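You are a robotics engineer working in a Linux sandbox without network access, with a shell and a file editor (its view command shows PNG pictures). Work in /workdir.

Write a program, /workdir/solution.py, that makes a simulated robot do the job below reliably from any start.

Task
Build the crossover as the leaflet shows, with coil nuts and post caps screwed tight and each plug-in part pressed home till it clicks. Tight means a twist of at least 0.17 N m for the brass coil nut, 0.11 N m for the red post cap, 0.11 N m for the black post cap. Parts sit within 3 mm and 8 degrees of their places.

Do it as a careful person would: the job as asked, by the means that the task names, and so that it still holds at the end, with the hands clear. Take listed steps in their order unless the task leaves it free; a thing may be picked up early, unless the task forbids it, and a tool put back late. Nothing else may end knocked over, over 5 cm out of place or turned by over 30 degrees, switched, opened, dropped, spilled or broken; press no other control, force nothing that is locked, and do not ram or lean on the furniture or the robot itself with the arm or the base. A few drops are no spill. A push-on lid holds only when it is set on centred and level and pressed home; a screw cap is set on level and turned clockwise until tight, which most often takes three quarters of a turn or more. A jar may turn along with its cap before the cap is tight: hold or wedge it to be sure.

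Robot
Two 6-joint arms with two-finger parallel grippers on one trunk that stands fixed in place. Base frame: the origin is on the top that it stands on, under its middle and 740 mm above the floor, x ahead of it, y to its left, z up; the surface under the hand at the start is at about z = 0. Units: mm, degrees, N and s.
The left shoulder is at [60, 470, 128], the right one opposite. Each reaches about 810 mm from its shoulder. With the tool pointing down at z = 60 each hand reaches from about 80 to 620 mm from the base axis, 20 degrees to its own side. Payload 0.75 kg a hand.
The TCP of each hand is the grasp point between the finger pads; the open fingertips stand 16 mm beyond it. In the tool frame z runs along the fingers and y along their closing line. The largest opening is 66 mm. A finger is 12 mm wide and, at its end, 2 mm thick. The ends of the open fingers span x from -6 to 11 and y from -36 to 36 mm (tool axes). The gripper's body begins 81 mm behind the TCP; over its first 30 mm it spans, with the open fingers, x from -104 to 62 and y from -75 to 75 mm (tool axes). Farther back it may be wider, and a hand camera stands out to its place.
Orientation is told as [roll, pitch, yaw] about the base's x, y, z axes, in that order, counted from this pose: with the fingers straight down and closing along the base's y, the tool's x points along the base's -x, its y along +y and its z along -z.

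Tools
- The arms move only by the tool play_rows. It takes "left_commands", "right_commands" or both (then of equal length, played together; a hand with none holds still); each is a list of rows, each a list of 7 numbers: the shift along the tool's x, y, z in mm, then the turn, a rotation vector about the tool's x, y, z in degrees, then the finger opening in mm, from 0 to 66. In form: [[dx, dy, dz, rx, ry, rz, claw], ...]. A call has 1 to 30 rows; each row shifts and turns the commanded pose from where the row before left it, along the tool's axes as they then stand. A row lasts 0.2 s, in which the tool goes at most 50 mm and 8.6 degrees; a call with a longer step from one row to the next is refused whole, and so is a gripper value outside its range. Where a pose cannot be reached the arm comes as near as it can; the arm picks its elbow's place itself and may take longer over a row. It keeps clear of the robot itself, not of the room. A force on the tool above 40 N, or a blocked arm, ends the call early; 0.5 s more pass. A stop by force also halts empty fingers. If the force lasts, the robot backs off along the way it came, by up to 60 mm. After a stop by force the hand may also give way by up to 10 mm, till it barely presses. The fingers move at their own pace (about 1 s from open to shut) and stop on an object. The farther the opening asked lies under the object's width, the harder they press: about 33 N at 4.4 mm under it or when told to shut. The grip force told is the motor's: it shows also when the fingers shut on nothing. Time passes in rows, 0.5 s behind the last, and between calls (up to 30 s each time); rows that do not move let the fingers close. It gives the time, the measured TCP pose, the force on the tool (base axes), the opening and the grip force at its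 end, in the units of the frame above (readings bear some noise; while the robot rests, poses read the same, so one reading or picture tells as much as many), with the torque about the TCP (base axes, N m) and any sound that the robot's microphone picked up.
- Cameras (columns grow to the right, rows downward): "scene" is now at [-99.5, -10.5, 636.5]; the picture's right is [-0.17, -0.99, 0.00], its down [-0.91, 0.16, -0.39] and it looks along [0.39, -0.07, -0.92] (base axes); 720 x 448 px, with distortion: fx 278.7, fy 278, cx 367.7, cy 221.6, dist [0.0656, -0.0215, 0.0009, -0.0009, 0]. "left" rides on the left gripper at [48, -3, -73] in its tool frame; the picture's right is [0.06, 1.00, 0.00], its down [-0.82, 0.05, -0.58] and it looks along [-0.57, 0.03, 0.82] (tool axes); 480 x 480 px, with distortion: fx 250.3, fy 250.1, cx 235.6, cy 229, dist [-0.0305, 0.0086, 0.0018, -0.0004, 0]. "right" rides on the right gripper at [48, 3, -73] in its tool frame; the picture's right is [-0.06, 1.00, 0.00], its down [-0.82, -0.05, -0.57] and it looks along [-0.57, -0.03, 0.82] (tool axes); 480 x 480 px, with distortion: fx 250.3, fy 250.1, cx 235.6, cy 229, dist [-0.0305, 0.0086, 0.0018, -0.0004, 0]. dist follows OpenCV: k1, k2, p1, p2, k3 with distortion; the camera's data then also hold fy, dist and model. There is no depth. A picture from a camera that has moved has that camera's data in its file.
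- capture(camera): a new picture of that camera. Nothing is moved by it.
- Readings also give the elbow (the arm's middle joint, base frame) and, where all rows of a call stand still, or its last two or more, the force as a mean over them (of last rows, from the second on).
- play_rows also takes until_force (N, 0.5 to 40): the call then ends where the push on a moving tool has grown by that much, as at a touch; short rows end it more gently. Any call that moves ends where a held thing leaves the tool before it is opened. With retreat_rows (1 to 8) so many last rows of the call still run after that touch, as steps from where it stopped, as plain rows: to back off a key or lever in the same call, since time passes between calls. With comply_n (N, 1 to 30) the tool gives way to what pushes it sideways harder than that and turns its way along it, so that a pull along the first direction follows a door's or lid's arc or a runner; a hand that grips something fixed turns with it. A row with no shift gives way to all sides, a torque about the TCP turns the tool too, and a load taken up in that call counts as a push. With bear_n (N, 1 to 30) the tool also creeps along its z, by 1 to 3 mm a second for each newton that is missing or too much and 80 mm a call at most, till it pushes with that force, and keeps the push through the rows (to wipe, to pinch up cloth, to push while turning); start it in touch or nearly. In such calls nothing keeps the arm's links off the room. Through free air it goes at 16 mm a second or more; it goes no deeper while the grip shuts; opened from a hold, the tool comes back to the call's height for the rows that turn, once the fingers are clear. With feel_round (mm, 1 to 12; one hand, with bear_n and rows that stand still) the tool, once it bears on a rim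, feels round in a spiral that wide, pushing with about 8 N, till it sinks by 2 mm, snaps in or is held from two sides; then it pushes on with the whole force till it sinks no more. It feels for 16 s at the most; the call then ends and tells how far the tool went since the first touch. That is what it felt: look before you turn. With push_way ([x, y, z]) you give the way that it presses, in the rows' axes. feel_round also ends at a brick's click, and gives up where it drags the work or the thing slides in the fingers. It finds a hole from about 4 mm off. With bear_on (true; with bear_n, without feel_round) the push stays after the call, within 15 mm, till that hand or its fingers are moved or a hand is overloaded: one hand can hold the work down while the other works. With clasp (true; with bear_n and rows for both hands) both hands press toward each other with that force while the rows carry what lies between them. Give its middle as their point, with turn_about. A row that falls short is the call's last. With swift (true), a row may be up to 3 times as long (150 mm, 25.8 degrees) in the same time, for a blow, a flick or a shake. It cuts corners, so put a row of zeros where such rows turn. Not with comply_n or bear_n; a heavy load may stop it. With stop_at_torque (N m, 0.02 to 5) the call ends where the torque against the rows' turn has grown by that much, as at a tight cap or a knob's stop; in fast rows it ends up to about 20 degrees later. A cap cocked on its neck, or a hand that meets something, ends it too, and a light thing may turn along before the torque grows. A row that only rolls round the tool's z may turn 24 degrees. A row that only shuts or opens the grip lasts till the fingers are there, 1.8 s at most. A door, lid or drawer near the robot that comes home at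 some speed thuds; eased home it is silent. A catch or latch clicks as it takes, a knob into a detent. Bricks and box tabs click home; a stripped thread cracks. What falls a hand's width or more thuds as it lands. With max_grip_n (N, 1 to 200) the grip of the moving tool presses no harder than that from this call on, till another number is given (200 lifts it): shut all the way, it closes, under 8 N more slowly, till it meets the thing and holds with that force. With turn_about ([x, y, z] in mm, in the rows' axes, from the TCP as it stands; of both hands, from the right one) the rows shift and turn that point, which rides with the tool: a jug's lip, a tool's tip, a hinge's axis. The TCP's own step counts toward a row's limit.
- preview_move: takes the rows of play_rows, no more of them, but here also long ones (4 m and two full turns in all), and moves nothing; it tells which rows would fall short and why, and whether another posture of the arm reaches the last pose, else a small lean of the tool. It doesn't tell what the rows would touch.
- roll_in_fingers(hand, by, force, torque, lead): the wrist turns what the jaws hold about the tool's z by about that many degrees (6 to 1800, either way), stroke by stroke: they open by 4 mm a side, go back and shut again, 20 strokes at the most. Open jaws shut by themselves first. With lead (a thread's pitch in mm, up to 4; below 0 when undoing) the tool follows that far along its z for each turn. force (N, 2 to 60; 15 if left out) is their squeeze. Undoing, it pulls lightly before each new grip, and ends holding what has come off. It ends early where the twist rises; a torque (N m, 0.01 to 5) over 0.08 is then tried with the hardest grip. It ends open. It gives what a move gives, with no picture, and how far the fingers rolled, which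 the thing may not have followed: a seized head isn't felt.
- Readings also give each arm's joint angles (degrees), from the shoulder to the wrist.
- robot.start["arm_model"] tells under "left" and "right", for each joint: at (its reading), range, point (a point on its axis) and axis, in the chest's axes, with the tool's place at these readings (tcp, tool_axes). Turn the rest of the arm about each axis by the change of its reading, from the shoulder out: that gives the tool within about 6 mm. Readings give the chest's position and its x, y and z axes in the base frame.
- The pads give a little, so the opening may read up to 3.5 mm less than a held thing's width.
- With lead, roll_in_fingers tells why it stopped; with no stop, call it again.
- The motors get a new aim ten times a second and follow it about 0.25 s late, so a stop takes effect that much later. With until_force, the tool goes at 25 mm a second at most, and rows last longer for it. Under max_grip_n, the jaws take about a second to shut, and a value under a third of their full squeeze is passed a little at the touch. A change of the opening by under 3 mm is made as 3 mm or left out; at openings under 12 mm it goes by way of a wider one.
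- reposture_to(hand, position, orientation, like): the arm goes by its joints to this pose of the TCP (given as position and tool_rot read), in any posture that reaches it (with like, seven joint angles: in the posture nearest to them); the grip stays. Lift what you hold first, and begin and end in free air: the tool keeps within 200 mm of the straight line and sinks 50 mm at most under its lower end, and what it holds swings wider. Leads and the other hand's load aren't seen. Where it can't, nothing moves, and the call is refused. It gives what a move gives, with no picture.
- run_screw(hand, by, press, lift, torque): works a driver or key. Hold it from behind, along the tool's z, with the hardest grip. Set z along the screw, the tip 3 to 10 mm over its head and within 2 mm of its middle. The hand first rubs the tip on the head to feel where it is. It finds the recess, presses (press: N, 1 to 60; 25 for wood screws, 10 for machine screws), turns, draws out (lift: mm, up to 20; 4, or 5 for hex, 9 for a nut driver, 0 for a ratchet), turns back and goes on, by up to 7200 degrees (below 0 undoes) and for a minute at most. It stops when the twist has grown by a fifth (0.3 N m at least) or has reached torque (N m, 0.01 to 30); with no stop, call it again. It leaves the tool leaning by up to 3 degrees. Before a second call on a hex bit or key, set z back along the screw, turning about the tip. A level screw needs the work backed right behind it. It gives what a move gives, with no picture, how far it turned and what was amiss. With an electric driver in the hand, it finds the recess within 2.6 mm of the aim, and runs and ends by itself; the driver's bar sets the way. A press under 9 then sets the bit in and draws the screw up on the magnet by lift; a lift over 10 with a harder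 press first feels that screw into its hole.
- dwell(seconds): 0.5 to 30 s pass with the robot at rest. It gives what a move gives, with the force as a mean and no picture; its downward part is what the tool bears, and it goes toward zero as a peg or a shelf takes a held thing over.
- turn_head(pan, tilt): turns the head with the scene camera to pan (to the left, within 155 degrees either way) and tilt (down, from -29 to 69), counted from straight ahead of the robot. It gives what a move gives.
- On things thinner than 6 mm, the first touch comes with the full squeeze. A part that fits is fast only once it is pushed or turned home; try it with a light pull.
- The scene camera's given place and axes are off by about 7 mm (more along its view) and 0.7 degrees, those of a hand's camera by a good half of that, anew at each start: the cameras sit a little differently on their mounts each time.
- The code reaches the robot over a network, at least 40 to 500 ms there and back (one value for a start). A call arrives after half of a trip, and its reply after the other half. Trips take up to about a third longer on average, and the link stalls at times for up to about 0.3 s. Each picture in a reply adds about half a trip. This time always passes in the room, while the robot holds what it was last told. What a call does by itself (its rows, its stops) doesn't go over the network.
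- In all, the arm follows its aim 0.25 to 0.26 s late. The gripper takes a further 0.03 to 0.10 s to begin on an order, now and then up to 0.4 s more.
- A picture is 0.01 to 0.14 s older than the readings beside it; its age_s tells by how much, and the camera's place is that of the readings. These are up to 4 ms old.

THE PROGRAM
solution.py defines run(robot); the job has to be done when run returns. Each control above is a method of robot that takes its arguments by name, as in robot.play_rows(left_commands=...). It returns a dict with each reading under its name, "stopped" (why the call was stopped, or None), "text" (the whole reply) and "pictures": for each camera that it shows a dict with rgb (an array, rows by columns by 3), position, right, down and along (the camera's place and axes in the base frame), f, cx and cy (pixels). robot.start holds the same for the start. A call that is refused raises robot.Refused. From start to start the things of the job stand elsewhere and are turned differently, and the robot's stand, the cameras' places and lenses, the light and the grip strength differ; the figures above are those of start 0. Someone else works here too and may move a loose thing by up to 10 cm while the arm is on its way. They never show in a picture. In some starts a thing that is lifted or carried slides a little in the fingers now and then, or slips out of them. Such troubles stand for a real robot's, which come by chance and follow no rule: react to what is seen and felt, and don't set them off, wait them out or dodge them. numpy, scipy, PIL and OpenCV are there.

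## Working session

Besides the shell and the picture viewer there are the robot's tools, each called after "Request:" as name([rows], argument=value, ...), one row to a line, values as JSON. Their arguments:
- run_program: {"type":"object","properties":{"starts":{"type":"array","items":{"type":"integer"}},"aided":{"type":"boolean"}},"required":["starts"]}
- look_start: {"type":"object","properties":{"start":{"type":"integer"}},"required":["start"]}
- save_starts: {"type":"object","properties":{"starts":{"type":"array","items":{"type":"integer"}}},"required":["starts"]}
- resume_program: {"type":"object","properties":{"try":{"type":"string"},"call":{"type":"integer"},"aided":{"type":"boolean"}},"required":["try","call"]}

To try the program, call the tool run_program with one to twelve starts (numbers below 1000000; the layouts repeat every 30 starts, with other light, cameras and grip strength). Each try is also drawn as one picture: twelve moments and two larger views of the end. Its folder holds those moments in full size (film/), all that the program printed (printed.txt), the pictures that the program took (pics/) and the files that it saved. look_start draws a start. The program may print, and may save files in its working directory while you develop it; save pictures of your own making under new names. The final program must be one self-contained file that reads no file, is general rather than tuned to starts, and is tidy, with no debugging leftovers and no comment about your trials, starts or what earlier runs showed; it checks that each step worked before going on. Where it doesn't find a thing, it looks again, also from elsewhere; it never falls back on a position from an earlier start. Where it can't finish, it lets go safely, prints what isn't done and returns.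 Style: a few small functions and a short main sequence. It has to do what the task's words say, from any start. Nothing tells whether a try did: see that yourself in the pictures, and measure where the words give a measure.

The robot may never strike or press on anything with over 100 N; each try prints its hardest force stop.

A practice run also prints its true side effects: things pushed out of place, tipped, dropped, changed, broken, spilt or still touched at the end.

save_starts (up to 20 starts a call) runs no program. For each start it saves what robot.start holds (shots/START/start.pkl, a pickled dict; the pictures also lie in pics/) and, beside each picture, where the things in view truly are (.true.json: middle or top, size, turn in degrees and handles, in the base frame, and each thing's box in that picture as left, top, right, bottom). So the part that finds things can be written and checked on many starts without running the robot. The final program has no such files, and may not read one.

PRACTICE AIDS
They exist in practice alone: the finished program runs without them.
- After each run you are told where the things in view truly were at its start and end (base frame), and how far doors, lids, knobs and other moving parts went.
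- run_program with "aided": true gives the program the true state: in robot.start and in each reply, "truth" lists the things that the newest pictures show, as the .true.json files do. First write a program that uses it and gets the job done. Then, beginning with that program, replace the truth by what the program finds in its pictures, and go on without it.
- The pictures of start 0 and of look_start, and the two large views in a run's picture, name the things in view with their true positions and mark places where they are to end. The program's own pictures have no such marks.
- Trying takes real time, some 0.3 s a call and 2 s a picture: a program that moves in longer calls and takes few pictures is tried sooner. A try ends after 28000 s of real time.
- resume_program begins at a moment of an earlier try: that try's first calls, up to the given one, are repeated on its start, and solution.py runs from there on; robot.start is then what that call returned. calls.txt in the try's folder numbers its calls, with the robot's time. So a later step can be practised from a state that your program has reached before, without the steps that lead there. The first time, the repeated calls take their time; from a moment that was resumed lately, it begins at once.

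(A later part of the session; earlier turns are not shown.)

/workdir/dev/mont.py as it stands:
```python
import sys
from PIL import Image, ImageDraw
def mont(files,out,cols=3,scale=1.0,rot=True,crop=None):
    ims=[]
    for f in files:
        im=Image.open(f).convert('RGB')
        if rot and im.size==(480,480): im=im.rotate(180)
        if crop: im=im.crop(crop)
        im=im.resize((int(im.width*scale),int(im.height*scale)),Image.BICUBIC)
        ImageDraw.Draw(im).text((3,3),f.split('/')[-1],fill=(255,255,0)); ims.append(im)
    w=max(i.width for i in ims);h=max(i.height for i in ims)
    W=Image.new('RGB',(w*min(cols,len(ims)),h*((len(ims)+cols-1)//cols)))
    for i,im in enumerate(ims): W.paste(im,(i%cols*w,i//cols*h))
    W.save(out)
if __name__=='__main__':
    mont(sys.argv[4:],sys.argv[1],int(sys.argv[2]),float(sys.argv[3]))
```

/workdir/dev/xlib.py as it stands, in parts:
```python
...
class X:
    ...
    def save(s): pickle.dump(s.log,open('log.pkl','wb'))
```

```bash
cd /workdir; cat > dev/an.py <<'EOF'
import pickle, numpy as np, cv2, glob
from scipy.spatial.transform import Rotation as Rot
from PIL import Image, ImageDraw
def load(run): return pickle.load(open(f'/workdir/runs/{run}/log.pkl','rb'))
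def K(p): return np.array([[p['f'],0,p['cx']],[0,p['fy'],p['cy']],[0,0,1]])
def camR(p):
    U,_,V=np.linalg.svd(np.array([p['right'],p['down'],p['along']]).T); return U@V
def proj(p,R,t,P):
    c=(np.asarray(P,float)-t)@R
    x,y=c[...,0]/c[...,2],c[...,1]/c[...,2]; k1,k2,p1,p2,k3=p['dist']; r=x*x+y*y
    g=1+k1*r+k2*r*r
    return np.stack([p['f']*(x*g+2*p1*x*y+p2*(r+2*x*x))+p['cx'],p['fy']*(y*g+p1*(r+2*y*y)+2*p2*x*y)+p['cy']],-1)
def ortho(p,R,t,c,z,s=3,W=150,H=105):
    u=np.arange(-W*s,W*s+1)/s; v=np.arange(H*s,-H*s-1,-1)/s
    U,V=np.meshgrid(u,v); P=np.stack([c[0]+V,c[1]-U,np.full_like(U,z)],-1)
    q=proj(p,R,t,P).astype('f4'); q[((P-t)@R)[...,2]<10]=-1
    return cv2.remap(p['rgb'],q[...,0],q[...,1],cv2.INTER_CUBIC)
def tile(ims,out,cols=3,scale=1,labels=None):
    ims=[Image.fromarray(np.ascontiguousarray(i)).convert('RGB') for i in ims]
    ims=[i.resize((int(i.width*scale),int(i.height*scale)),Image.BICUBIC) for i in ims]
    w=max(i.width for i in ims);h=max(i.height for i in ims)
    W=Image.new('RGB',(w*min(cols,len(ims)),h*((len(ims)+cols-1)//cols)))
    for k,i in enumerate(ims):
        ImageDraw.Draw(i).text((3,3),str(labels[k] if labels else k),fill=(255,255,0)); W.paste(i,(k%cols*w,k//cols*h))
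    W.save('/workdir/pics/'+out)
EOF
cd dev; python3 -c "
from an import *
L=[e for e in load('005_start0') if e['kind']=='cap' and e['tag']=='board']
tile([ortho(e['pic'],camR(e['pic']),e['pic']['position'],(290,25),20,s=1) for e in L[::2]],'a.png',5)
"
```

```text
(no output)
```

View /workdir/pics/a.png

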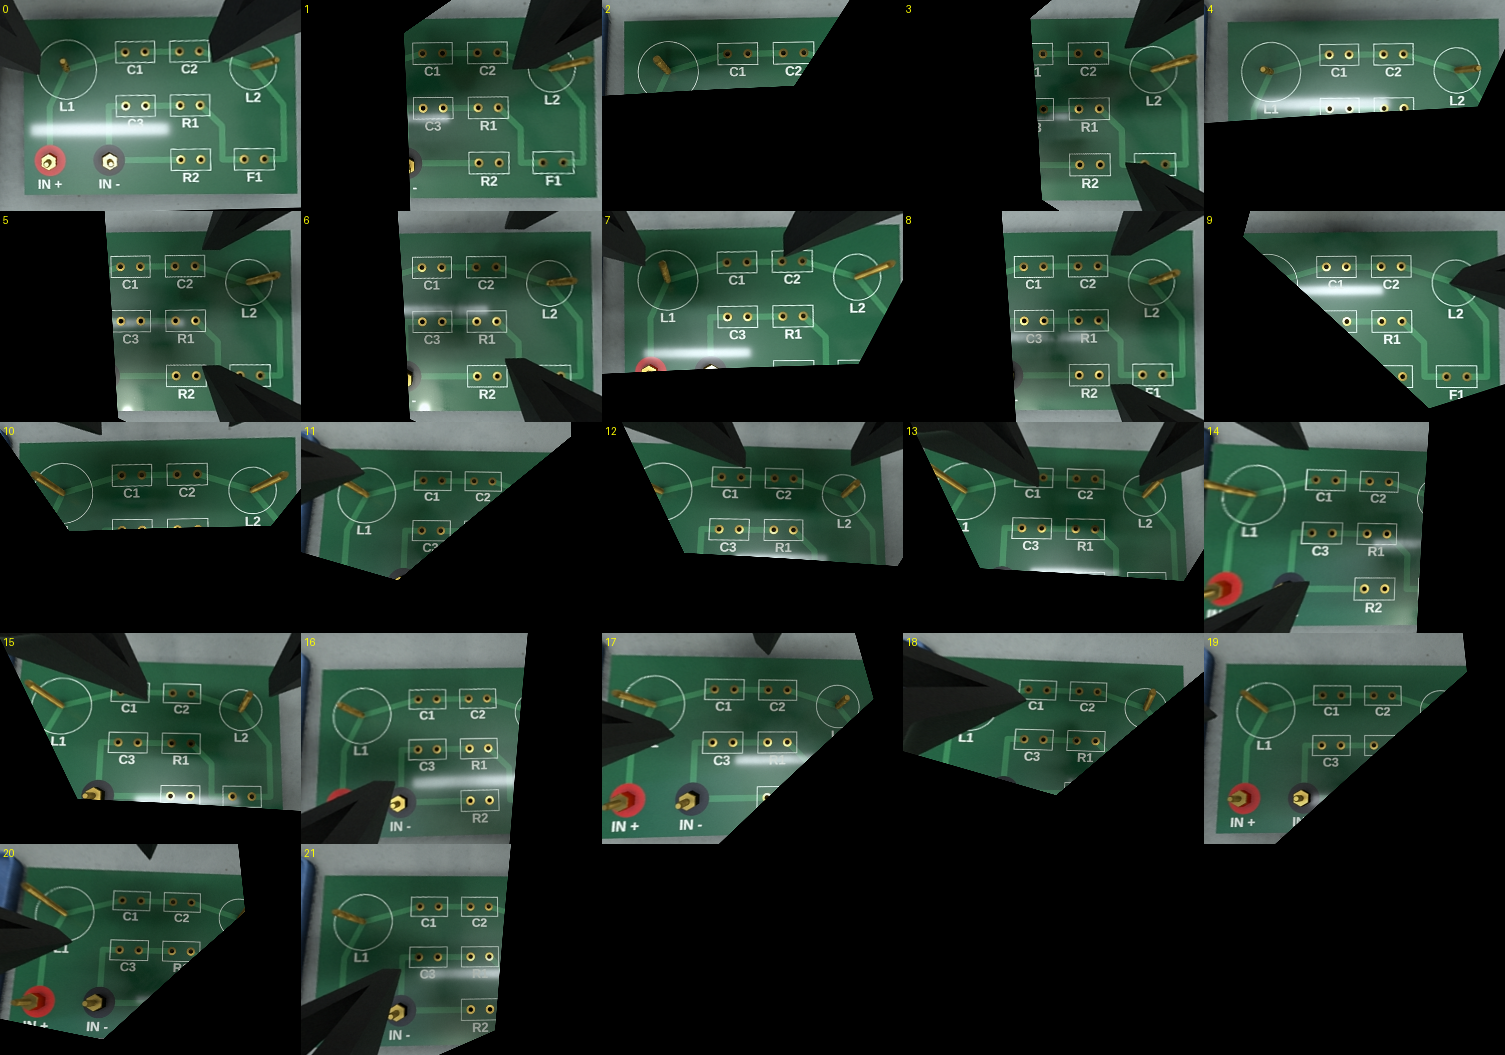

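```bash
cd /workdir/dev; cat > b1.py <<'EOF'
from an import *
from scipy.optimize import least_squares
from scipy.ndimage import map_coordinates
L=[e for e in load('005_start0') if e['kind']=='cap' and e['tag']=='board']
p=L[0]['pic']; R=camR(p); t=p['position']
o=ortho(p,R,t,(290,25),20,s=3).astype(float)
g=(o[...,1]-o[...,0])/(o.sum(-1)+10)
m=(g>0.1).astype('u1'); m=cv2.morphologyEx(m,cv2.MORPH_CLOSE,np.ones((15,15)))
c=max(cv2.findContours(m,cv2.RETR_EXTERNAL,cv2.CHAIN_APPROX_NONE)[0],key=cv2.contourArea)[:,0]
P=np.c_[290+105-c[:,1]/3,25-(c[:,0]/3-150),np.full(len(c),20)]
px=proj(p,R,t,P); ray=np.c_[cv2.undistortPoints(px[:,None],K(p),p['dist'])[:,0],np.ones(len(px))]
def res(a):
    R2=Rot.from_rotvec(a[:3]).as_matrix()@R; t2=t+a[3:]; d=ray@R2.T; Q=t2+d*((20-t2[2])/d[:,2])[:,None]
    return np.maximum(abs(Q[:,0]-290)-85,abs(Q[:,1]-25)-130)
a=np.array([0,0,0,0,8,0.])
for f in (5,2,.5,.3): a=least_squares(res,a,loss='cauchy',f_scale=f,x_scale=[.01]*3+[1]*3).x
print(np.degrees(a[:3]),a[3:],np.median(abs(res(a))))
R2=Rot.from_rotvec(a[:3]).as_matrix()@R; t2=t+a[3:]
o=ortho(p,R2,t2,(290,25),20,s=5,W=140,H=90)
for u in range(-140,141,10): o[::6,(u+140)*5]=(255,255,0) if u%50 else (255,0,255)
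for v in range(-90,91,10): o[(90-v)*5,::6]=(255,255,0) if v%50 else (255,0,255)
tile([o],'a.png')
EOF
python3 b1.py
```

```text
[ 1.04239949 -0.55753061 -0.46403143] [-1.46607779  1.65218675 -7.07863417] 0.1549401783581743
```

View /workdir/pics/a.png

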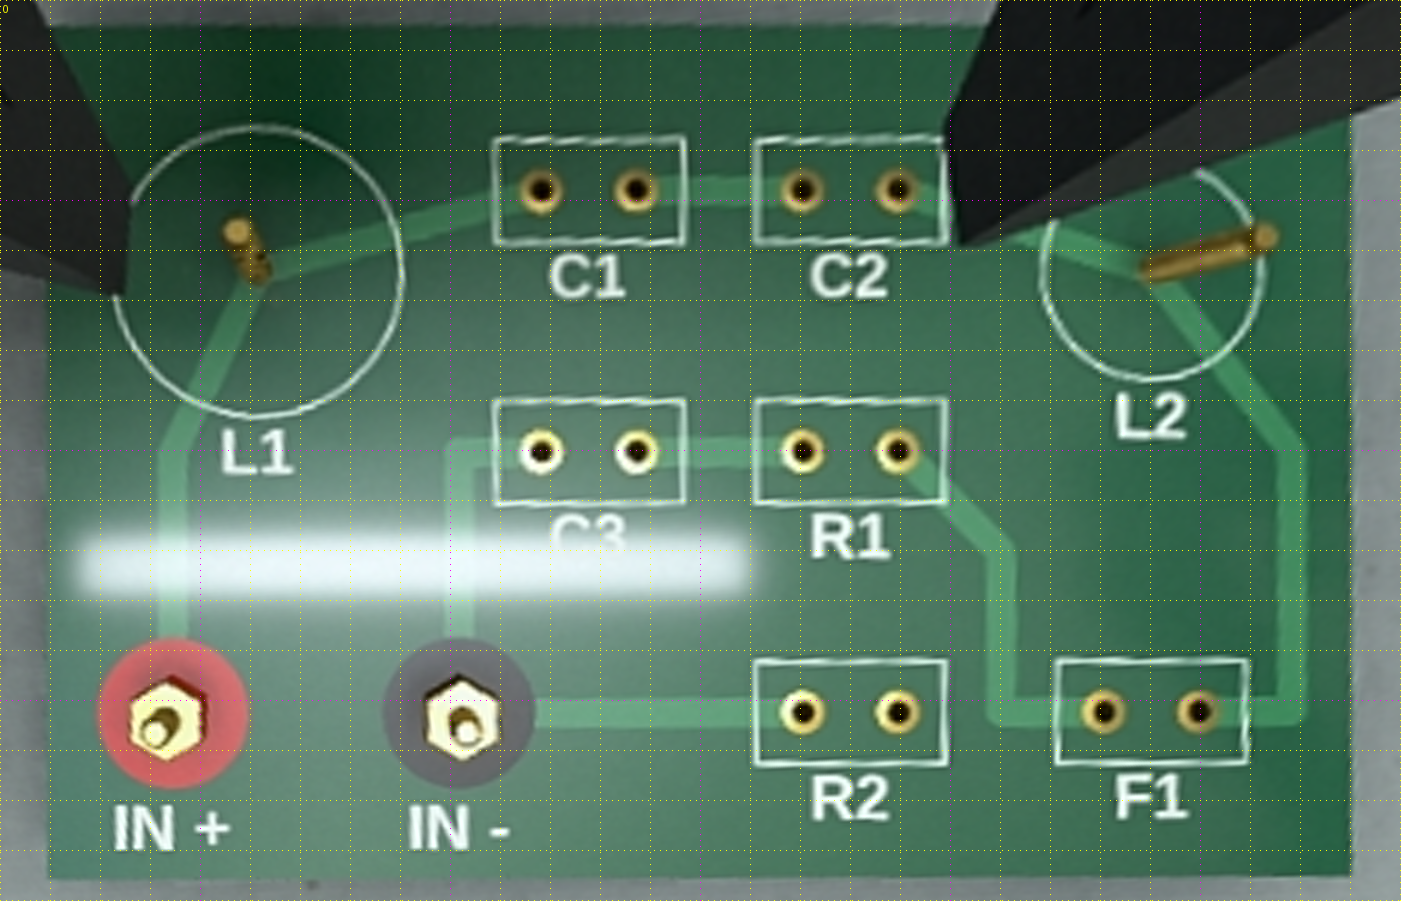

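```bash
cd /workdir
cd dev; cat > v1.py <<'EOF'
import numpy as np, cv2
from scipy.spatial.transform import Rotation as Rot
def pose(p=(0,0,0),R=np.eye(3)):
    T=np.eye(4); T[:3,:3]=R; T[:3,3]=p; return T
def twist(a): return pose(a[:3],Rot.from_rotvec(a[3:],degrees=True).as_matrix())
def untwist(T): return np.r_[T[:3,3],Rot.from_matrix(T[:3,:3]).as_rotvec(degrees=True)]
inv=np.linalg.inv
def apply(T,P): return np.asarray(P,float)@T[:3,:3].T+T[:3,3]
class View:
    def __init__(s,p):
        s.rgb=p['rgb'].astype('f4'); s.p=p
        U,_,V=np.linalg.svd(np.array([p['right'],p['down'],p['along']]).T)
        s.read=pose(p['position'],U@V)
    def project(s,c):
        p=s.p; z=np.maximum(c[...,2],1); x,y=c[...,0]/z,c[...,1]/z; k1,k2,p1,p2,_=p['dist']; r=np.minimum(x*x+y*y,4)
        g=1+k1*r+k2*r*r
        return np.stack([p['f']*(x*g+2*p1*x*y+p2*(r+2*x*x))+p['cx'],p['fy']*(y*g+p1*(r+2*y*y)+2*p2*x*y)+p['cy']],-1)
    def sample(s,q,img=None):
        q=q.astype('f4'); return cv2.remap(s.rgb if img is None else img,q[...,0],q[...,1],cv2.INTER_LINEAR,borderMode=cv2.BORDER_REPLICATE)
def seg(a,b,step=2.,trim=1.):
    a,b=np.array(a,float),np.array(b,float); L=np.linalg.norm(b-a); d=(b-a)/L
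    t=np.linspace(trim,L-trim,max(2,int(L/step)))
    return a+t[:,None]*d,np.tile([d[1],-d[0]],(len(t),1))
def circ(c,r,step=2.):
    t=np.linspace(0,2*np.pi,max(8,int(2*np.pi*r/step)),endpoint=False); n=np.c_[np.cos(t),np.sin(t)]
    return np.array(c)+r*n,n
SOCK=[(-22,52),(30,52),(-22,0),(30,0),(30,-52),(90,-52)]
TR=[[(-105,-35),(-105,0)],[(-105,0),(-88,36)],[(-88,36),(-42,49.03)],[(-3,52),(11,52)],[(50,48.67),(90,36)],[(90,36),(118,0)],[(118,0),(118,-52)],[(60,-52),(60,-20)],[(60,-20),(49,-9.27)],[(11,0),(-3,0)],[(-48,0),(-48,-35)],[(-31,-52),(11,-52)]]
def marks():
    M=[]
    def add(pn,kind,tag): M.append((pn[0],pn[1],np.full(len(pn[0]),kind),np.full(len(pn[0]),tag,dtype=object)))
    def rect(c,a,b,kind,tag,step=2):
        k=[(-a,-b),(a,-b),(a,b),(-a,b)]
        for i in range(4): add(seg(np.add(c,k[i]),np.add(c,k[(i+1)%4]),step,2),kind,f'{tag}{i}')
    for i,c in enumerate(SOCK):
        rect(c,19,10.5,0,f'r{i}_')
        for d in(-9.5,9.5):
            add(circ((c[0]+d,c[1]),4.3),1,f'o{i}{d}'); p,n=circ((c[0]+d,c[1]),2.3); add((p,-n),1,f'i{i}{d}')
    add(circ((-88,36),29),0,'L1'); add(circ((90,36),22),0,'L2')
    add(circ((-105,-52),15),3,'P+'); add(circ((-48,-52),15),3,'P-')
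    for i,(a,b) in enumerate(TR):
        p,n=seg(a,b,3,3); add((p+3*n,n),1,f't{i}a'); add((p-3*n,-n),1,f't{i}b')
    rect((0,0),130,85,2,'e',4)
    P,N,Kd,T=[np.concatenate(x) for x in zip(*M)]
    z=np.zeros((len(P),1))
    return np.c_[P,z],np.c_[N,z],Kd,T
MP,MN,MK,MT=marks()
def scores(v,T,span):
    """T: board->camera"""
    c=apply(T,MP); q=v.project(c)
    ok=(c[:,2]>30)&(q>3).all(1)&(q<476).all(1)
    i=np.flatnonzero(ok); q=q[i]
    t=v.project(apply(T,MP[i]+0.1*np.cross([0,0,1],MN[i])))-q; t/=np.linalg.norm(t,axis=1)[:,None]
    n=np.c_[t[:,1],-t[:,0]]; n*=np.sign(((v.project(apply(T,MP[i]+.1*MN[i]))-q)*n).sum(1))[:,None]
    s=np.arange(-span-3,span+3.01,.5)
    g=q[:,None]+s[None,:,None]*n[:,None]
    pr=sum(v.sample(g+k*t[:,None]) for k in(-1,0,1))/3
    lg=np.log(pr+15); lum=lg.mean(2); green=lg[...,1]-lg[...,0]
    k=MK[i][:,None]
    ridge=lum[:,6:-6]-np.maximum(lum[:,1:-11],lum[:,11:-1])
    ridge=np.where(ridge>0.02,lum[:,6:-6]-(lum[:,1:-11]+lum[:,11:-1])/2,0)
    l2=pr.mean(2); step=(l2[:,4:-8]-l2[:,8:-4])/(cv2.blur(l2,(13,1))[:,6:-6]+15)
    gs=green[:,4:-8]-green[:,8:-4]
    sc=np.where(k==0,ridge,np.where(k==1,step*1.5,np.where(k==2,gs,-gs)))
    return i,q,n,s[6:-6],np.maximum(sc,0)
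def peaks(s,sc):
    a,b,c=sc[:,:-2],sc[:,1:-1],sc[:,2:]
    top=(b>a)&(b>=c)
    off=s[1:-1]+np.where(top,0.25*(a-c)/np.minimum(a-2*b+c,-1e-6),0)
    return off,np.where(top,b,0)
def refine(v,T,sig=(5,3,2,1.2,.8,.6),prior=(10,10,10,3,3,3)):
    T0=T; a=np.zeros(6)
    for sg in sig:
        T=twist(a)@T0
        i,q,n,s,sc=scores(v,T,int(np.ceil(2.5*sg)))
        off,h=peaks(s,sc); h=h**2/(h**2+.08**2)
        J=np.stack([((v.project(apply(twist(a+.01*e)@T0,MP[i]))-q)*n).sum(1)/.01 for e in np.eye(6)],1)
        d=np.zeros(6)
        for it in range(5):
            w=h*np.exp(-.5*((off-(J@d)[:,None])/sg)**2); W=w.sum(1); m=(w*off).sum(1)/(W+1e-9); c=W/(W+.15)
            H=(J.T*c)@J/sg**2+np.diag(1/np.square(prior))
            d=np.linalg.solve(H,(J.T*c)@m/sg**2-a/np.square(prior))
        a=a+d
    return twist(a)@T0,dict(i=i,q=q,n=n,m=m-J@d,c=c,cov=inv(H))
def coarse(v,T,span=25,yaws=(-4,-2,0,2,4),dz=(-10,0,10)):
    S=1.; best=None
    u=np.arange(-140-span,140+span+.1,S); w=np.arange(-95-span,95+span+.1,S); U,V=np.meshgrid(u,w); G=np.stack([U,V,0*U],-1)
    tp=np.zeros((191,281),'f4')
    for p in MP[(MK==0)]: cv2.circle(tp,(int(round(p[0]+140)),int(round(p[1]+95))),1,1,-1)
    for c in SOCK:
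        for d in (-9.5,9.5): cv2.circle(tp,(int(round(c[0]+d+140)),int(round(c[1]+95))),3,1,2)
    tp=cv2.GaussianBlur(tp,(0,0),1.2); tp-=cv2.GaussianBlur(tp,(0,0),5)
    lum=np.log(v.rgb.mean(2)+15); r=np.minimum(cv2.morphologyEx(cv2.GaussianBlur(lum,(0,0),.8),cv2.MORPH_TOPHAT,np.ones((9,9))),.4)
    r=cv2.GaussianBlur(r,(0,0),1); r[[0,-1]]=0; r[:,[0,-1]]=0
    for y in yaws:
      for z in dz:
        T2=T@twist([0,0,z,0,0,y]); c=apply(T2,G); o=v.sample(v.project(c),r)*(c[...,2]>20)
        m=cv2.matchTemplate(o.astype('f4'),tp,cv2.TM_CCORR); _,mx,_,l=cv2.minMaxLoc(m)
        if best is None or mx>best[0]: best=(mx,T2@pose([l[0]-span,l[1]-span,0]))
    return best[1]
def boardpose(x,y,z=20): return pose([x,y,z],Rot.from_euler('z',-90,degrees=True).as_matrix())
EOF
cat > b2.py <<'EOF'
from an import *
from v1 import *
import time,collections
out=[];res=collections.defaultdict(list);ims=[]
for run,c in (('005_start0',(290,25)),('005_start3',(240,-25)),('005_start5',(340,25))):
    B=boardpose(*c)
    for e in [e for e in load(run) if e['kind']=='cap' and e['tag']=='board']:
        v=View(e['pic']); t=time.time()
        T=coarse(v,inv(v.read)@B); T,info=refine(v,T)
        cam=B@inv(T); h=e['h']
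        tool=pose(e['st'][h+'_position'],Rot.from_euler('xyz',e['st'][h+'_tool_rot'],degrees=True).as_matrix()@np.diag([-1,1,-1]))
        true=cam@inv(v.read)@tool
        dr=Rot.from_matrix(true[:3,:3]@tool[:3,:3].T).as_rotvec(degrees=True)
        print(run[4:],h[0],np.round(e['st'][h+'_joint angles']).astype(int)[[0,1,3,4,5,6]],'dp',np.round(true[:3,3]-tool[:3,3],1),'dr',np.round(dr,1),'n',int(info['c'].sum()),len(info['c']),'rms %.2f'%np.sqrt((info['c']*info['m']**2).sum()/info['c'].sum())) if run=='005_start0' or len(out)%4==0 else 0
        out.append(dict(run=run,h=h,e=e,T=T,cam=cam,tool=tool,true=true,info=info))
pickle.dump(out,open('b2.pkl','wb'))
EOF
python3 b2.py
```

```text
start0 l [50 22 73 18 88 50] dp [-0.4  2.7 -7.7] dr [ 1.  -0.6 -0.6] n 1058 1332 rms 0.33
start0 l [ 65  35  49   0  96 -25] dp [ 3.   1.7 -7.3] dr [ 0.4 -0.6 -0.4] n 874 1048 rms 0.37
start0 l [ 58  26  76  17  72 -38] dp [ 1.6  1.1 -8.2] dr [ 0.4 -0.5 -0.5] n 764 985 rms 0.42
start0 l [59 35 63  5 73 58] dp [ 0.9  2.5 -7.8] dr [ 1.  -0.9 -0.6] n 580 768 rms 0.46
start0 l [ 58  23  84 -14  67  62] dp [ 1.6  3.2 -6.3] dr [ 1.3 -1.5 -0.5] n 304 376 rms 0.45
start0 l [50 39 57 11 94 50] dp [ 0.1  3.  -6.8] dr [ 1.1 -0.5 -0.6] n 618 787 rms 0.45
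start0 l [ 62  30  74   8  64 -31] dp [ 2.6  1.  -8.2] dr [ 0.5 -0.6 -0.6] n 620 833 rms 0.46
start0 l [51 26 69 18 88 52] dp [-0.3  2.7 -7.6] dr [ 0.9 -0.6 -0.6] n 1031 1332 rms 0.34
start0 l [53 29 59  0 92 53] dp [-0.1  2.6 -6.7] dr [ 1.1 -1.  -0.4] n 571 704 rms 0.39
start0 l [55 39 56 10 83  9] dp [ 1.8  2.3 -7.9] dr [ 0.7 -0.6 -0.5] n 671 869 rms 0.48
start0 l [ 63  39  56   0  85 -26] dp [ 3.   1.9 -7.3] dr [ 0.5 -0.6 -0.4] n 728 959 rms 0.44
start0 l [ 63  50  32   0  97 -26] dp [ 2.9  1.6 -7.3] dr [ 0.4 -0.6 -0.4] n 582 770 rms 0.42
start0 l [ 62  41  49   0  92 -28] dp [ 2.9  1.9 -7. ] dr [ 0.5 -0.6 -0.4] n 752 999 rms 0.40
start0 l [60 30 61  5 82 59] dp [ 0.8  2.5 -8.1] dr [ 1.1 -0.9 -0.4] n 867 1057 rms 0.36
start0 l [55 18 87  6 68 53] dp [ 0.5  2.4 -7.8] dr [ 1.1 -0.9 -0.5] n 741 939 rms 0.39
start0 l [56 29 72  0 78 56] dp [ 0.6  3.2 -6.9] dr [ 1.2 -0.9 -0.5] n 585 758 rms 0.47
start0 l [ 64  36  59   0  85 -25] dp [ 3.1  2.  -7.3] dr [ 0.5 -0.7 -0.5] n 792 981 rms 0.41
start0 l [64 45 44  0 91 19] dp [ 2.8  3.1 -7.5] dr [ 0.6 -0.8 -0.5] n 696 874 rms 0.46
start0 l [53 42 48 10 90  8] dp [ 1.7  2.2 -8. ] dr [ 0.7 -0.5 -0.5] n 662 832 rms 0.44
start0 l [ 63  32  67 -15  72  22] dp [ 3.2  2.5 -6.2] dr [ 0.9 -1.  -0.4] n 389 515 rms 0.45
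start0 l [61 26 81 -9 59 63] dp [ 2.1  2.5 -7.7] dr [ 1.  -1.2 -0.5] n 452 577 rms 0.50
start0 l [ 64  22  85 -15  67  69] dp [ 2.4  3.1 -7. ] dr [ 1.2 -1.  -0.4] n 578 731 rms 0.44
start0 r [ 67  41  52 -15  78  26] dp [-5.9  3.7  3.6] dr [-1.  -5.4  0.3] n 464 594 rms 0.41
start0 r [ 68  40  53 -11  74  68] dp [-7.2  6.1  2.1] dr [-0.8 -5.5  0.5] n 599 745 rms 0.42
start0 r [60 38 59  0 84 60] dp [-4.1  4.5 -0.4] dr [-2.3 -5.5  0.4] n 598 762 rms 0.47
start0 r [62 38 56  5 78 62] dp [-5.9  4.3 -1.5] dr [-1.8 -5.1  0.2] n 728 958 rms 0.42
start0 r [62 38 60  0 83 62] dp [-3.8  4.4 -0.7] dr [-2.1 -5.3  0.6] n 631 876 rms 0.49
start0 r [ 60  31  72   8  66 -32] dp [-1.4 -1.7 -3.2] dr [-2.4 -4.3  1.2] n 772 1029 rms 0.46
start0 r [ 61  28  72   8  68 -31] dp [-1.1 -1.8 -3.3] dr [-2.4 -4.4  0.9] n 801 1035 rms 0.45
start0 r [ 65  37  59  -9  80 -24] dp [-0.3  1.2  3.4] dr [-1.6 -5.   0.5] n 755 1060 rms 0.44
start0 r [62 32 65  0 85 62] dp [-3.3  4.4 -0.4] dr [-2.  -5.3  0.5] n 793 1065 rms 0.43
start0 r [ 68  46  37   0  97 -22] dp [-0.5 -0.6  0.5] dr [-1.6 -5.  -1. ] n 798 987 rms 0.39
start0 r [ 69  46  34 -10  99 -22] dp [-1.9 -0.1  3. ] dr [-1.1 -5.3 -1.2] n 803 1023 rms 0.38
start0 r [60 40 55  5 78 59] dp [-5.9  3.8 -1.9] dr [-2.2 -5.1  0.3] n 646 829 rms 0.44
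start0 r [58 41 50 10 86 13] dp [-3.6 -0.3 -3.3] dr [-2.6 -4.7 -0.2] n 752 988 rms 0.44
start0 r [60 30 61 -8 74 60] dp [-8.5  5.5  1.8] dr [-1.7 -6.   0.2] n 380 461 rms 0.39
start0 r [ 66  30  73 -16  68  28] dp [-4.9  4.8  3.3] dr [-1.1 -5.2  1.3] n 512 788 rms 0.49
start0 r [59 40 47  0 92 14] dp [-3.9  0.8  0.3] dr [-2.3 -5.2 -0.5] n 659 933 rms 0.42
start0 r [67 36 51 -6 80 22] dp [-4.8  1.6  0.8] dr [-1.1 -5.1 -0.3] n 655 797 rms 0.39
start0 r [ 67  35  64 -18  85  69] dp [-4.8  7.8  3.9] dr [-1.2 -6.1  0.8] n 532 678 rms 0.47
start0 r [66 35 66 -6 67 23] dp [-5.2  2.7  0.6] dr [-1.3 -4.8  1. ] n 643 850 rms 0.46
start0 r [ 67  40  41 -10  83  65] dp [-7.9  4.1  1.7] dr [-0.6 -5.5 -0.6] n 503 611 rms 0.37
start0 r [ 68  44  43 -10  88 -22] dp [-1.6  0.7  3.3] dr [-1.4 -5.2 -0.4] n 708 942 rms 0.42
start0 r [56 33 64  6 77 54] dp [-5.4  3.2 -1.8] dr [-2.6 -5.   0.4] n 636 801 rms 0.44
start3 l [58 23 70 18 86 58] dp [-2.7  1.2 -2.7] dr [ 2.2 -4.4 -1.9] n 1057 1332 rms 0.36
start3 l [58 42 51 12 94 58] dp [-3.6 -0.4 -1.1] dr [ 2.4 -4.6 -1.8] n 603 790 rms 0.43
start3 l [62 44 47  9 86 17] dp [-1.9  0.9 -1.3] dr [ 1.8 -4.5 -1.7] n 629 846 rms 0.50
start3 l [64 21 83  4 68 62] dp [-4.3 -1.4  0.3] dr [ 2.1 -4.7 -2.6] n 734 941 rms 0.41
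start3 l [ 70  38  56 -16  78  28] dp [-4.5 -2.2  5.8] dr [ 1.3 -5.2 -1.8] n 384 496 rms 0.44
start3 l [66 38 60  4 66 19] dp [-3.8  0.4 -0.6] dr [ 1.5 -4.6 -2.2] n 516 650 rms 0.49
start3 r [56 45 44 12 99 57] dp [-1.4  5.1 -8.1] dr [ 3.1 -2.4  7.6] n 619 772 rms 0.46
start3 r [ 70  37  54 -14  84  71] dp [-7.   6.6 -0.5] dr [-1.5 -1.5 -1.4] n 122 626 rms 0.45
start3 r [64 24 83  0 74 64] dp [-1.6  5.9 -5.6] dr [ 1.5 -2.2  8.5] n 613 901 rms 0.47
start3 r [68 28 64 -9 93 22] dp [-0.9  9.5 -5.1] dr [ 0.7 -1.3  8.6] n 763 1017 rms 0.39
start3 r [ 63  14  97   6  55 -24] dp [-25.8  18.8  17.4] dr [-5.4 -5.7 -1.9] n 165 998 rms 0.73
start5 l [45 29 62 18 92 47] dp [ 1.3  5.5 -2. ] dr [-0.5  0.7 -0.7] n 993 1332 rms 0.43
start5 l [ 53  30  74 -12  69  56] dp [-0.8  6.6 -2.3] dr [ 0.5 -0.7  0. ] n 316 394 rms 0.45
start5 l [48 38 43  1 98 49] dp [-1.4  6.  -1.7] dr [-0.1 -0.  -0.7] n 563 754 rms 0.43
start5 l [55 37 49  6 87 55] dp [ 0.4  6.1 -2.8] dr [ 0.   0.4 -0.6] n 887 1132 rms 0.45
start5 l [ 58  38  56 -14  75  16] dp [ 3.   4.5 -1.9] dr [ 0.2 -0.  -0.1] n 378 518 rms 0.49
start5 l [ 53  50  37   2 108   8] dp [ 4.3  3.9 -2.6] dr [-0.5  0.9 -0.7] n 835 1211 rms 0.49
start5 r [58 46 41  5 85 58] dp [ 4.8 -6.9 -6.8] dr [-3.  -2.   1.7] n 705 937 rms 0.42
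start5 r [ 60  44  47  -9  84 -29] dp [ 9.  -1.8 -3. ] dr [-3.  -1.5  1.6] n 796 1079 rms 0.43
start5 r [ 61  37  64 -15  70  22] dp [ 8.  -4.1 -2.3] dr [-3.2 -2.   1.9] n 503 775 rms 0.47
start5 r [51 40 50  6 83 51] dp [ 4.2 -6.5 -6.5] dr [-3.2 -1.7  1.8] n 601 757 rms 0.43
start5 r [50 42 47 18 93 52] dp [ 4.2 -6.7 -7.7] dr [-3.  -1.4  2. ] n 903 1242 rms 0.40
```

```bash
cd /workdir/dev; sed -i 's/yaws=(-4,-2,0,2,4)/yaws=range(-12,13,3)/' v1.py; python3 b2.py >/dev/null; cat > b3.py <<'EOF'
from an import *
from v1 import *
import collections
from scipy.optimize import least_squares
out=pickle.load(open('b2.pkl','rb'))
res=collections.defaultdict(list)
for o in out:
    f=o['info']
    if f['c'].sum()/len(f['c'])<.5: print('bad',o['run'],o['h']); continue
    v=View(o['e']['pic']); i=f['i']
    k=((v.project(apply(o['T'],MP[i]+.1*MN[i]))-f['q'])*f['n']).sum(1)/.1
    for t,m,c in zip(MT[i],f['m']/k,f['c']):
        if c>.5: res[t].append(m)
print(' '.join(f'{t}:{np.median(m):.2f}({np.std(m):.2f})' for t,m in sorted(res.items())))
def fk(model,q):
    T=np.eye(4)
    for j in (0,1,3,4,5,6):
        p=np.array(model['point'][j])+[0,0,128]; R=Rot.from_rotvec(np.array(model['axis'][j])/np.linalg.norm(model['axis'][j])*(q[j]-model['at'][j]),degrees=True).as_matrix()
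        T=T@pose(p-R@p,R)
    U,_,V=np.linalg.svd(np.array(model['tool_axes']).T)
    return T@pose(np.array(model['tcp'])+[0,0,128],U@V)
for run,s in (('005_start0',0),('005_start3',3),('005_start5',5)):
    am=pickle.load(open(f'../shots/{s}/start.pkl','rb'))['arm_model']
    for h in('left','right'):
        O=[o for o in out if o['run']==run and o['h']==h and o['info']['c'].mean()>.5]
        def pred(a,o):
            q=np.array(o['e']['st'][h+'_joint angles']); dq=np.insert(a[:6],2,0)
            F=fk(am[h],q)
            D=fk(am[h],q+dq)@inv(F)
            return pose(a[6:9])@D@o['tool']@twist(a[9:15])
        def r(a):
            return np.r_[np.concatenate([untwist(inv(pred(a,o))@o['true'])*[1,1,1,2,2,2] for o in O]),a[:6]*.05,a[6:9]*.01,a[9:12]*.05,a[12:15]*.5]
        a=least_squares(r,np.zeros(15)).x
        e=r(a)[:-15].reshape(-1,6)/[1,1,1,2,2,2]
        print(run,h,'dq',np.round(a[:6],2),'base',np.round(a[6:9],1),'cam',np.round(a[9:],1),'res',np.round(e.std(0),2))
        print('   fk vs read',np.round(np.std([untwist(inv(fk(am[h],o['e']['st'][h+'_joint angles']))@o['tool']) for o in O],0),2))
EOF
python3 b3.py
```

```text
L1:-0.26(0.17) L2:-0.32(0.19) P+:0.30(0.32) P-:-0.11(0.23) e0:-0.19(0.21) e1:-0.30(0.51) e2:-0.17(0.24) e3:-0.06(0.36) i0-9.5:0.38(0.21) i09.5:0.37(0.20) i1-9.5:0.35(0.19) i19.5:0.36(0.21) i2-9.5:0.36(0.16) i29.5:0.33(0.17) i3-9.5:0.32(0.17) i39.5:0.32(0.18) i4-9.5:0.38(0.17) i49.5:0.36(0.19) i5-9.5:0.40(0.25) i59.5:0.44(0.27) o0-9.5:-0.08(0.22) o09.5:-0.06(0.20) o1-9.5:-0.06(0.21) o19.5:-0.07(0.24) o2-9.5:-0.05(0.13) o29.5:-0.05(0.11) o3-9.5:-0.05(0.12) o39.5:-0.05(0.12) o4-9.5:-0.05(0.11) o49.5:-0.06(0.12) o5-9.5:-0.05(0.25) o59.5:-0.06(0.28) r0_0:-0.37(0.11) r0_1:-0.26(0.09) r0_2:-0.25(0.11) r0_3:-0.31(0.10) r1_0:-0.36(0.11) r1_1:-0.20(0.12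) r1_2:-0.25(0.11) r1_3:-0.24(0.08) r2_0:-0.25(0.08) r2_1:-0.26(0.07) r2_2:-0.39(0.08) r2_3:-0.37(0.08) r3_0:-0.28(0.09) r3_1:-0.28(0.08) r3_2:-0.37(0.07) r3_3:-0.23(0.07) r4_0:-0.25(0.08) r4_1:-0.26(0.10) r4_2:-0.39(0.09) r4_3:-0.24(0.08) r5_0:-0.26(0.16) r5_1:-0.19(0.21) r5_2:-0.41(0.14) r5_3:-0.20(0.13) t0a:-0.14(0.13) t0b:0.04(0.15) t10a:-0.14(0.11) t10b:0.01(0.11) t11a:0.05(0.11) t11b:-0.16(0.09) t1a:-0.19(0.14) t1b:-0.05(0.18) t2a:-0.24(0.14) t2b:-0.06(0.15) t3a:-0.08(0.10) t3b:0.02(0.12) t4a:-0.26(0.12) t4b:-0.02(0.18) t5a:-0.26(0.15) t5b:-0.04(0.23) t6a:-0.20(0.16) t6b:0.18(0.24) t7a:-0.02(0.17) t7b:-0.08(0.14) t8a:-0.00(0.11) t8b:-0.18(0.10) t9a:-0.13(0.09) t9b:0.02(0.12)
005_start0 left dq [ 0.08  0.01  0.07 -0.83  0.62 -0.29] base [ 0.7 -1.7 -3.8] cam [ 0.3  1.5  3.  -0.1 -0.5  0. ] res [0.25 0.19 0.27 0.11 0.18 0.06]
   fk vs read [0.19 0.27 0.31 0.06 0.05 0.05]
005_start0 right dq [ 1.71 -0.09 -0.4  -5.91  0.21  1.85] base [-3.6  5.4 -8.7] cam [ 5.1  0.1 -4.9 -0.4 -0.1  0. ] res [0.37 0.27 0.32 0.15 0.2  0.08]
   fk vs read [0.24 0.19 0.33 0.05 0.05 0.04]
005_start3 left dq [ 1.47  0.3  -0.81 -4.97  0.58 -0.08] base [-4.1 -4.8 -6.4] cam [ 3.8  2.5 -6.1  0.2 -0.5  0. ] res [0.42 0.18 0.22 0.14 0.24 0.06]
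   fk vs read [0.27 0.24 0.29 0.05 0.06 0.05]
005_start3 right dq [ 0.37 -0.01 -0.33 -1.2  -2.3  -7.77] base [-10.3   0.9  -6.4] cam [-3.  -3.6  1.2  0.2 -0.2 -0.1] res [0.39 0.29 0.3  0.14 0.22 0.09]
   fk vs read [0.19 0.19 0.28 0.05 0.06 0.04]
005_start5 left dq [-0.6   0.09 -0.34  0.93  0.66 -1.11] base [-1.9 -1.  -5.2] cam [-1.1  4.8 -1.9 -0.3 -0.5 -0. ] res [0.53 0.25 0.37 0.16 0.34 0.09]
   fk vs read [0.21 0.3  0.3  0.04 0.06 0.04]
005_start5 right dq [ 0.78 -0.24  0.17 -3.09  2.03 -1.02] base [ 6.1  5.7 -8.3] cam [-0.3 -4.2 -2.2 -0.2 -0.4  0. ] res [0.52 0.28 0.35 0.07 0.24 0.08]
   fk vs read [0.22 0.22 0.33 0.04 0.05 0.05]
```

```bash
cd /workdir/dev; cat > f1.py <<'EOF'
from an import *
from v1 import *
D=np.diag([-1.,1,-1])
for h in('left','right'):
    A=[]
    for s in range(40):
        st=pickle.load(open(f'../shots/{s}/start.pkl','rb')); v=View(st['pictures'][h])
        tool=pose(st[h+'_position'],Rot.from_euler('xyz',st[h+'_tool_rot'],degrees=True).as_matrix()@D)
        A.append(untwist(inv(tool)@v.read)); p=st['pictures'][h]
        assert p['f']==250.3 and p['cx']==235.6
    print(h,np.round(np.mean(A,0),3),np.round(np.std(A,0),3)); print(np.round(twist(np.mean(A,0)),4))
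L=[e for e in load('005_start3') if e['kind']=='cap' and e['tag']=='claw' and e['h']=='left']
print([e['st']['left_finger_gap'] for e in L])
tile([(255*(e['pic']['rgb']/255.)**.5).astype('u1') for e in (L[0],L[2],L[3],L[5])],'a.png',2,1.7)
EOF
python3 f1.py
```

```text
left [ 47.753  -2.888 -72.909 -28.094 -26.424  83.631] [0.323 0.249 0.207 0.048 0.065 0.061]
[[ 5.99000e-02 -8.16800e-01 -5.73900e-01  4.77530e+01]
 [ 9.98200e-01  4.88000e-02  3.48000e-02 -2.88750e+00]
 [-4.00000e-04 -5.74900e-01  8.18200e-01 -7.29092e+01]
 [ 0.00000e+00  0.00000e+00  0.00000e+00  1.00000e+00]]
right [ 47.694   2.688 -73.297 -26.885 -28.5    90.216] [0.719 0.728 0.22  0.056 0.068 0.052]
[[-5.98000e-02 -8.16800e-01 -5.73800e-01  4.76936e+01]
 [ 9.98200e-01 -4.92000e-02 -3.40000e-02  2.68780e+00]
 [-5.00000e-04 -5.74800e-01  8.18300e-01 -7.32973e+01]
 [ 0.00000e+00  0.00000e+00  0.00000e+00  1.00000e+00]]
[65.9, 49.9, 35.1, 21.8, 14.0, 0.0, 65.9]
```

View /workdir/pics/a.png

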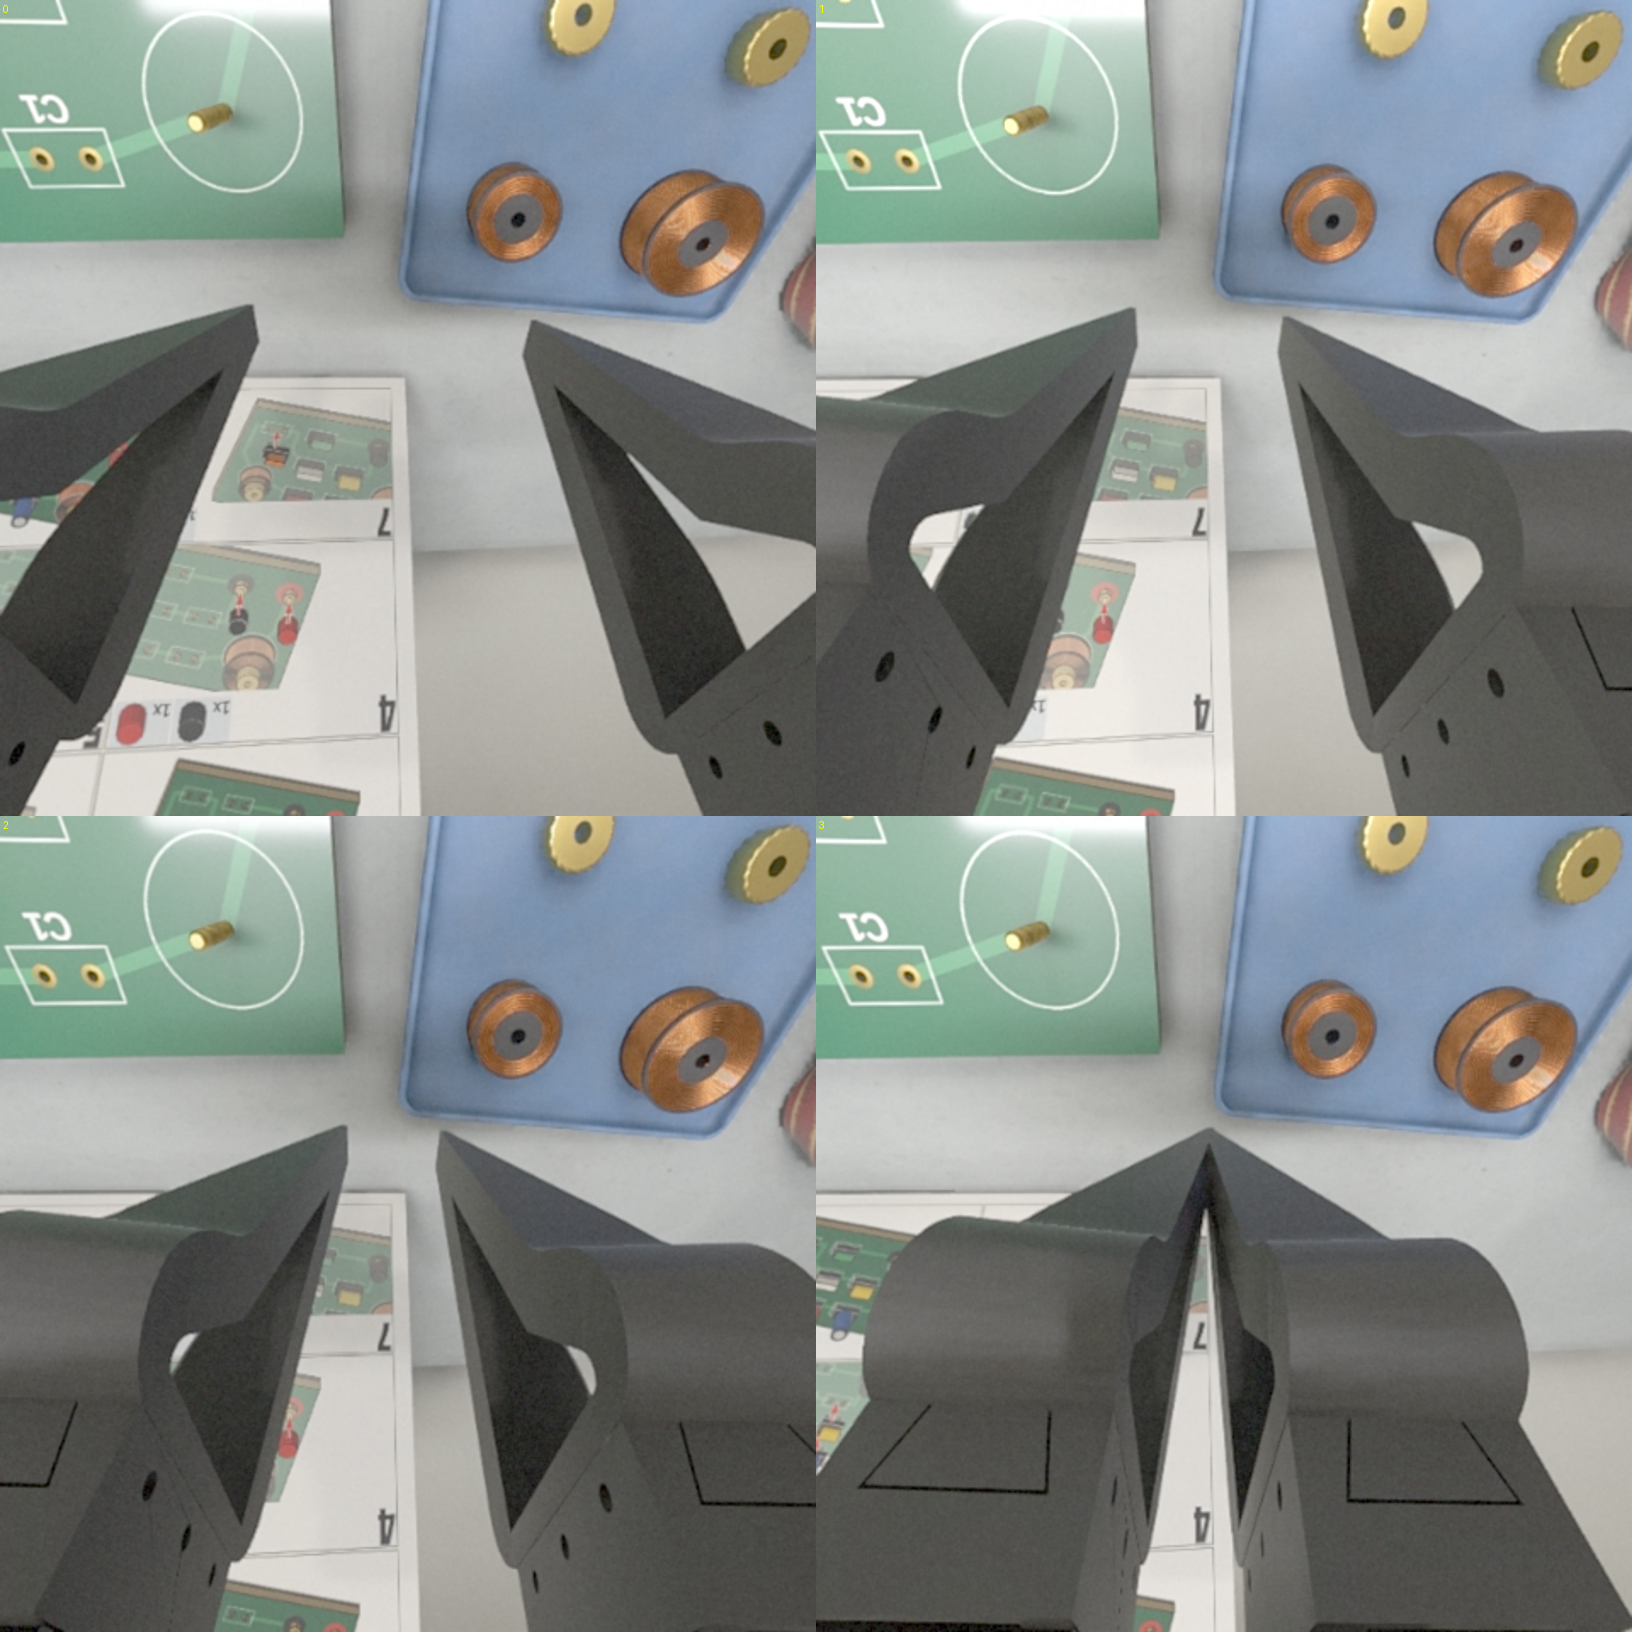

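```bash
cd /workdir/dev; cat > f2.py <<'EOF'
from an import *
from v1 import *
from scipy.optimize import least_squares
from scipy.sparse import lil_matrix
D=np.diag([-1.,1,-1])
def toolpose(st,h): return pose(st[h+'_position'],Rot.from_euler('xyz',st[h+'_tool_rot'],degrees=True).as_matrix()@D)
N={}
runs=('005_start0','005_start3','005_start5')
for h in('left','right'):
    A=[untwist(inv(toolpose(e['st'],h))@View(e['pic']).read) for r in runs for e in load(r) if e['kind']=='cap' and e['h']==h]
    print(h,np.round(np.median(A,0),3),np.round(np.std(A,0),3)); N[h]=twist(np.median(A,0))
obs=[] # (group,hand,view,gap)
G={}
for s in range(40):
    st=pickle.load(open(f'../shots/{s}/start.pkl','rb'))
    for h in N: G[s,h]=len(G); obs.append((G[s,h],h,View(st['pictures'][h]),st[h+'_finger_gap']))
for r in runs:
    for e in load(r):
        if e['kind']=='cap' and e['tag']=='claw' and e['st'][e['h']+'_finger_gap']>20: obs.append((G[int(r[-1]),e['h']],e['h'],View(e['pic']),e['st'][e['h']+'_finger_gap']))
# finger points for +y finger, y relative to gap/2
F=np.array([[4,.5,16],[-4,.5,16],[12,12,-12.],[-6,.5,-30.]])
def pts(F,gap):
    t=np.linspace(.12,.95,12)[:,None]; t2=np.linspace(.25,.75,4)[:,None]; P=[];T=[]
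    for sg in(1,-1):
        Q=(F+[0,gap/2,0])*[1,sg,1]
        for a,b,tt in((2,0,t),(0,1,t2),(1,3,t)):
            tt=1-tt if a==2 else tt
            P.append(Q[a]+tt*(Q[b]-Q[a])); T.append(np.tile((Q[b]-Q[a])*sg,(len(tt),1)))
    return np.concatenate(P),np.concatenate(T)
if __name__=='__main__':
  ims=[]
  for g,h,v,gap in obs[:12]:
    im=(255*(v.rgb/255)**.5).astype('u1').copy()
    for q in v.project(apply(inv(N[h]),pts(F,gap)[0])): cv2.circle(im,tuple(q.astype(int)),1,(255,0,0),-1)
    ims.append(im[120:400])
  tile(ims,'a.png',3)
EOF
python3 f2.py
```

```text
left [ 47.64   -2.742 -72.981 -28.102 -26.443  83.649] [0.207 0.255 0.158 0.047 0.05  0.034]
right [ 47.283   2.318 -73.343 -26.888 -28.548  90.218] [0.687 0.467 0.23  0.046 0.05  0.036]
```

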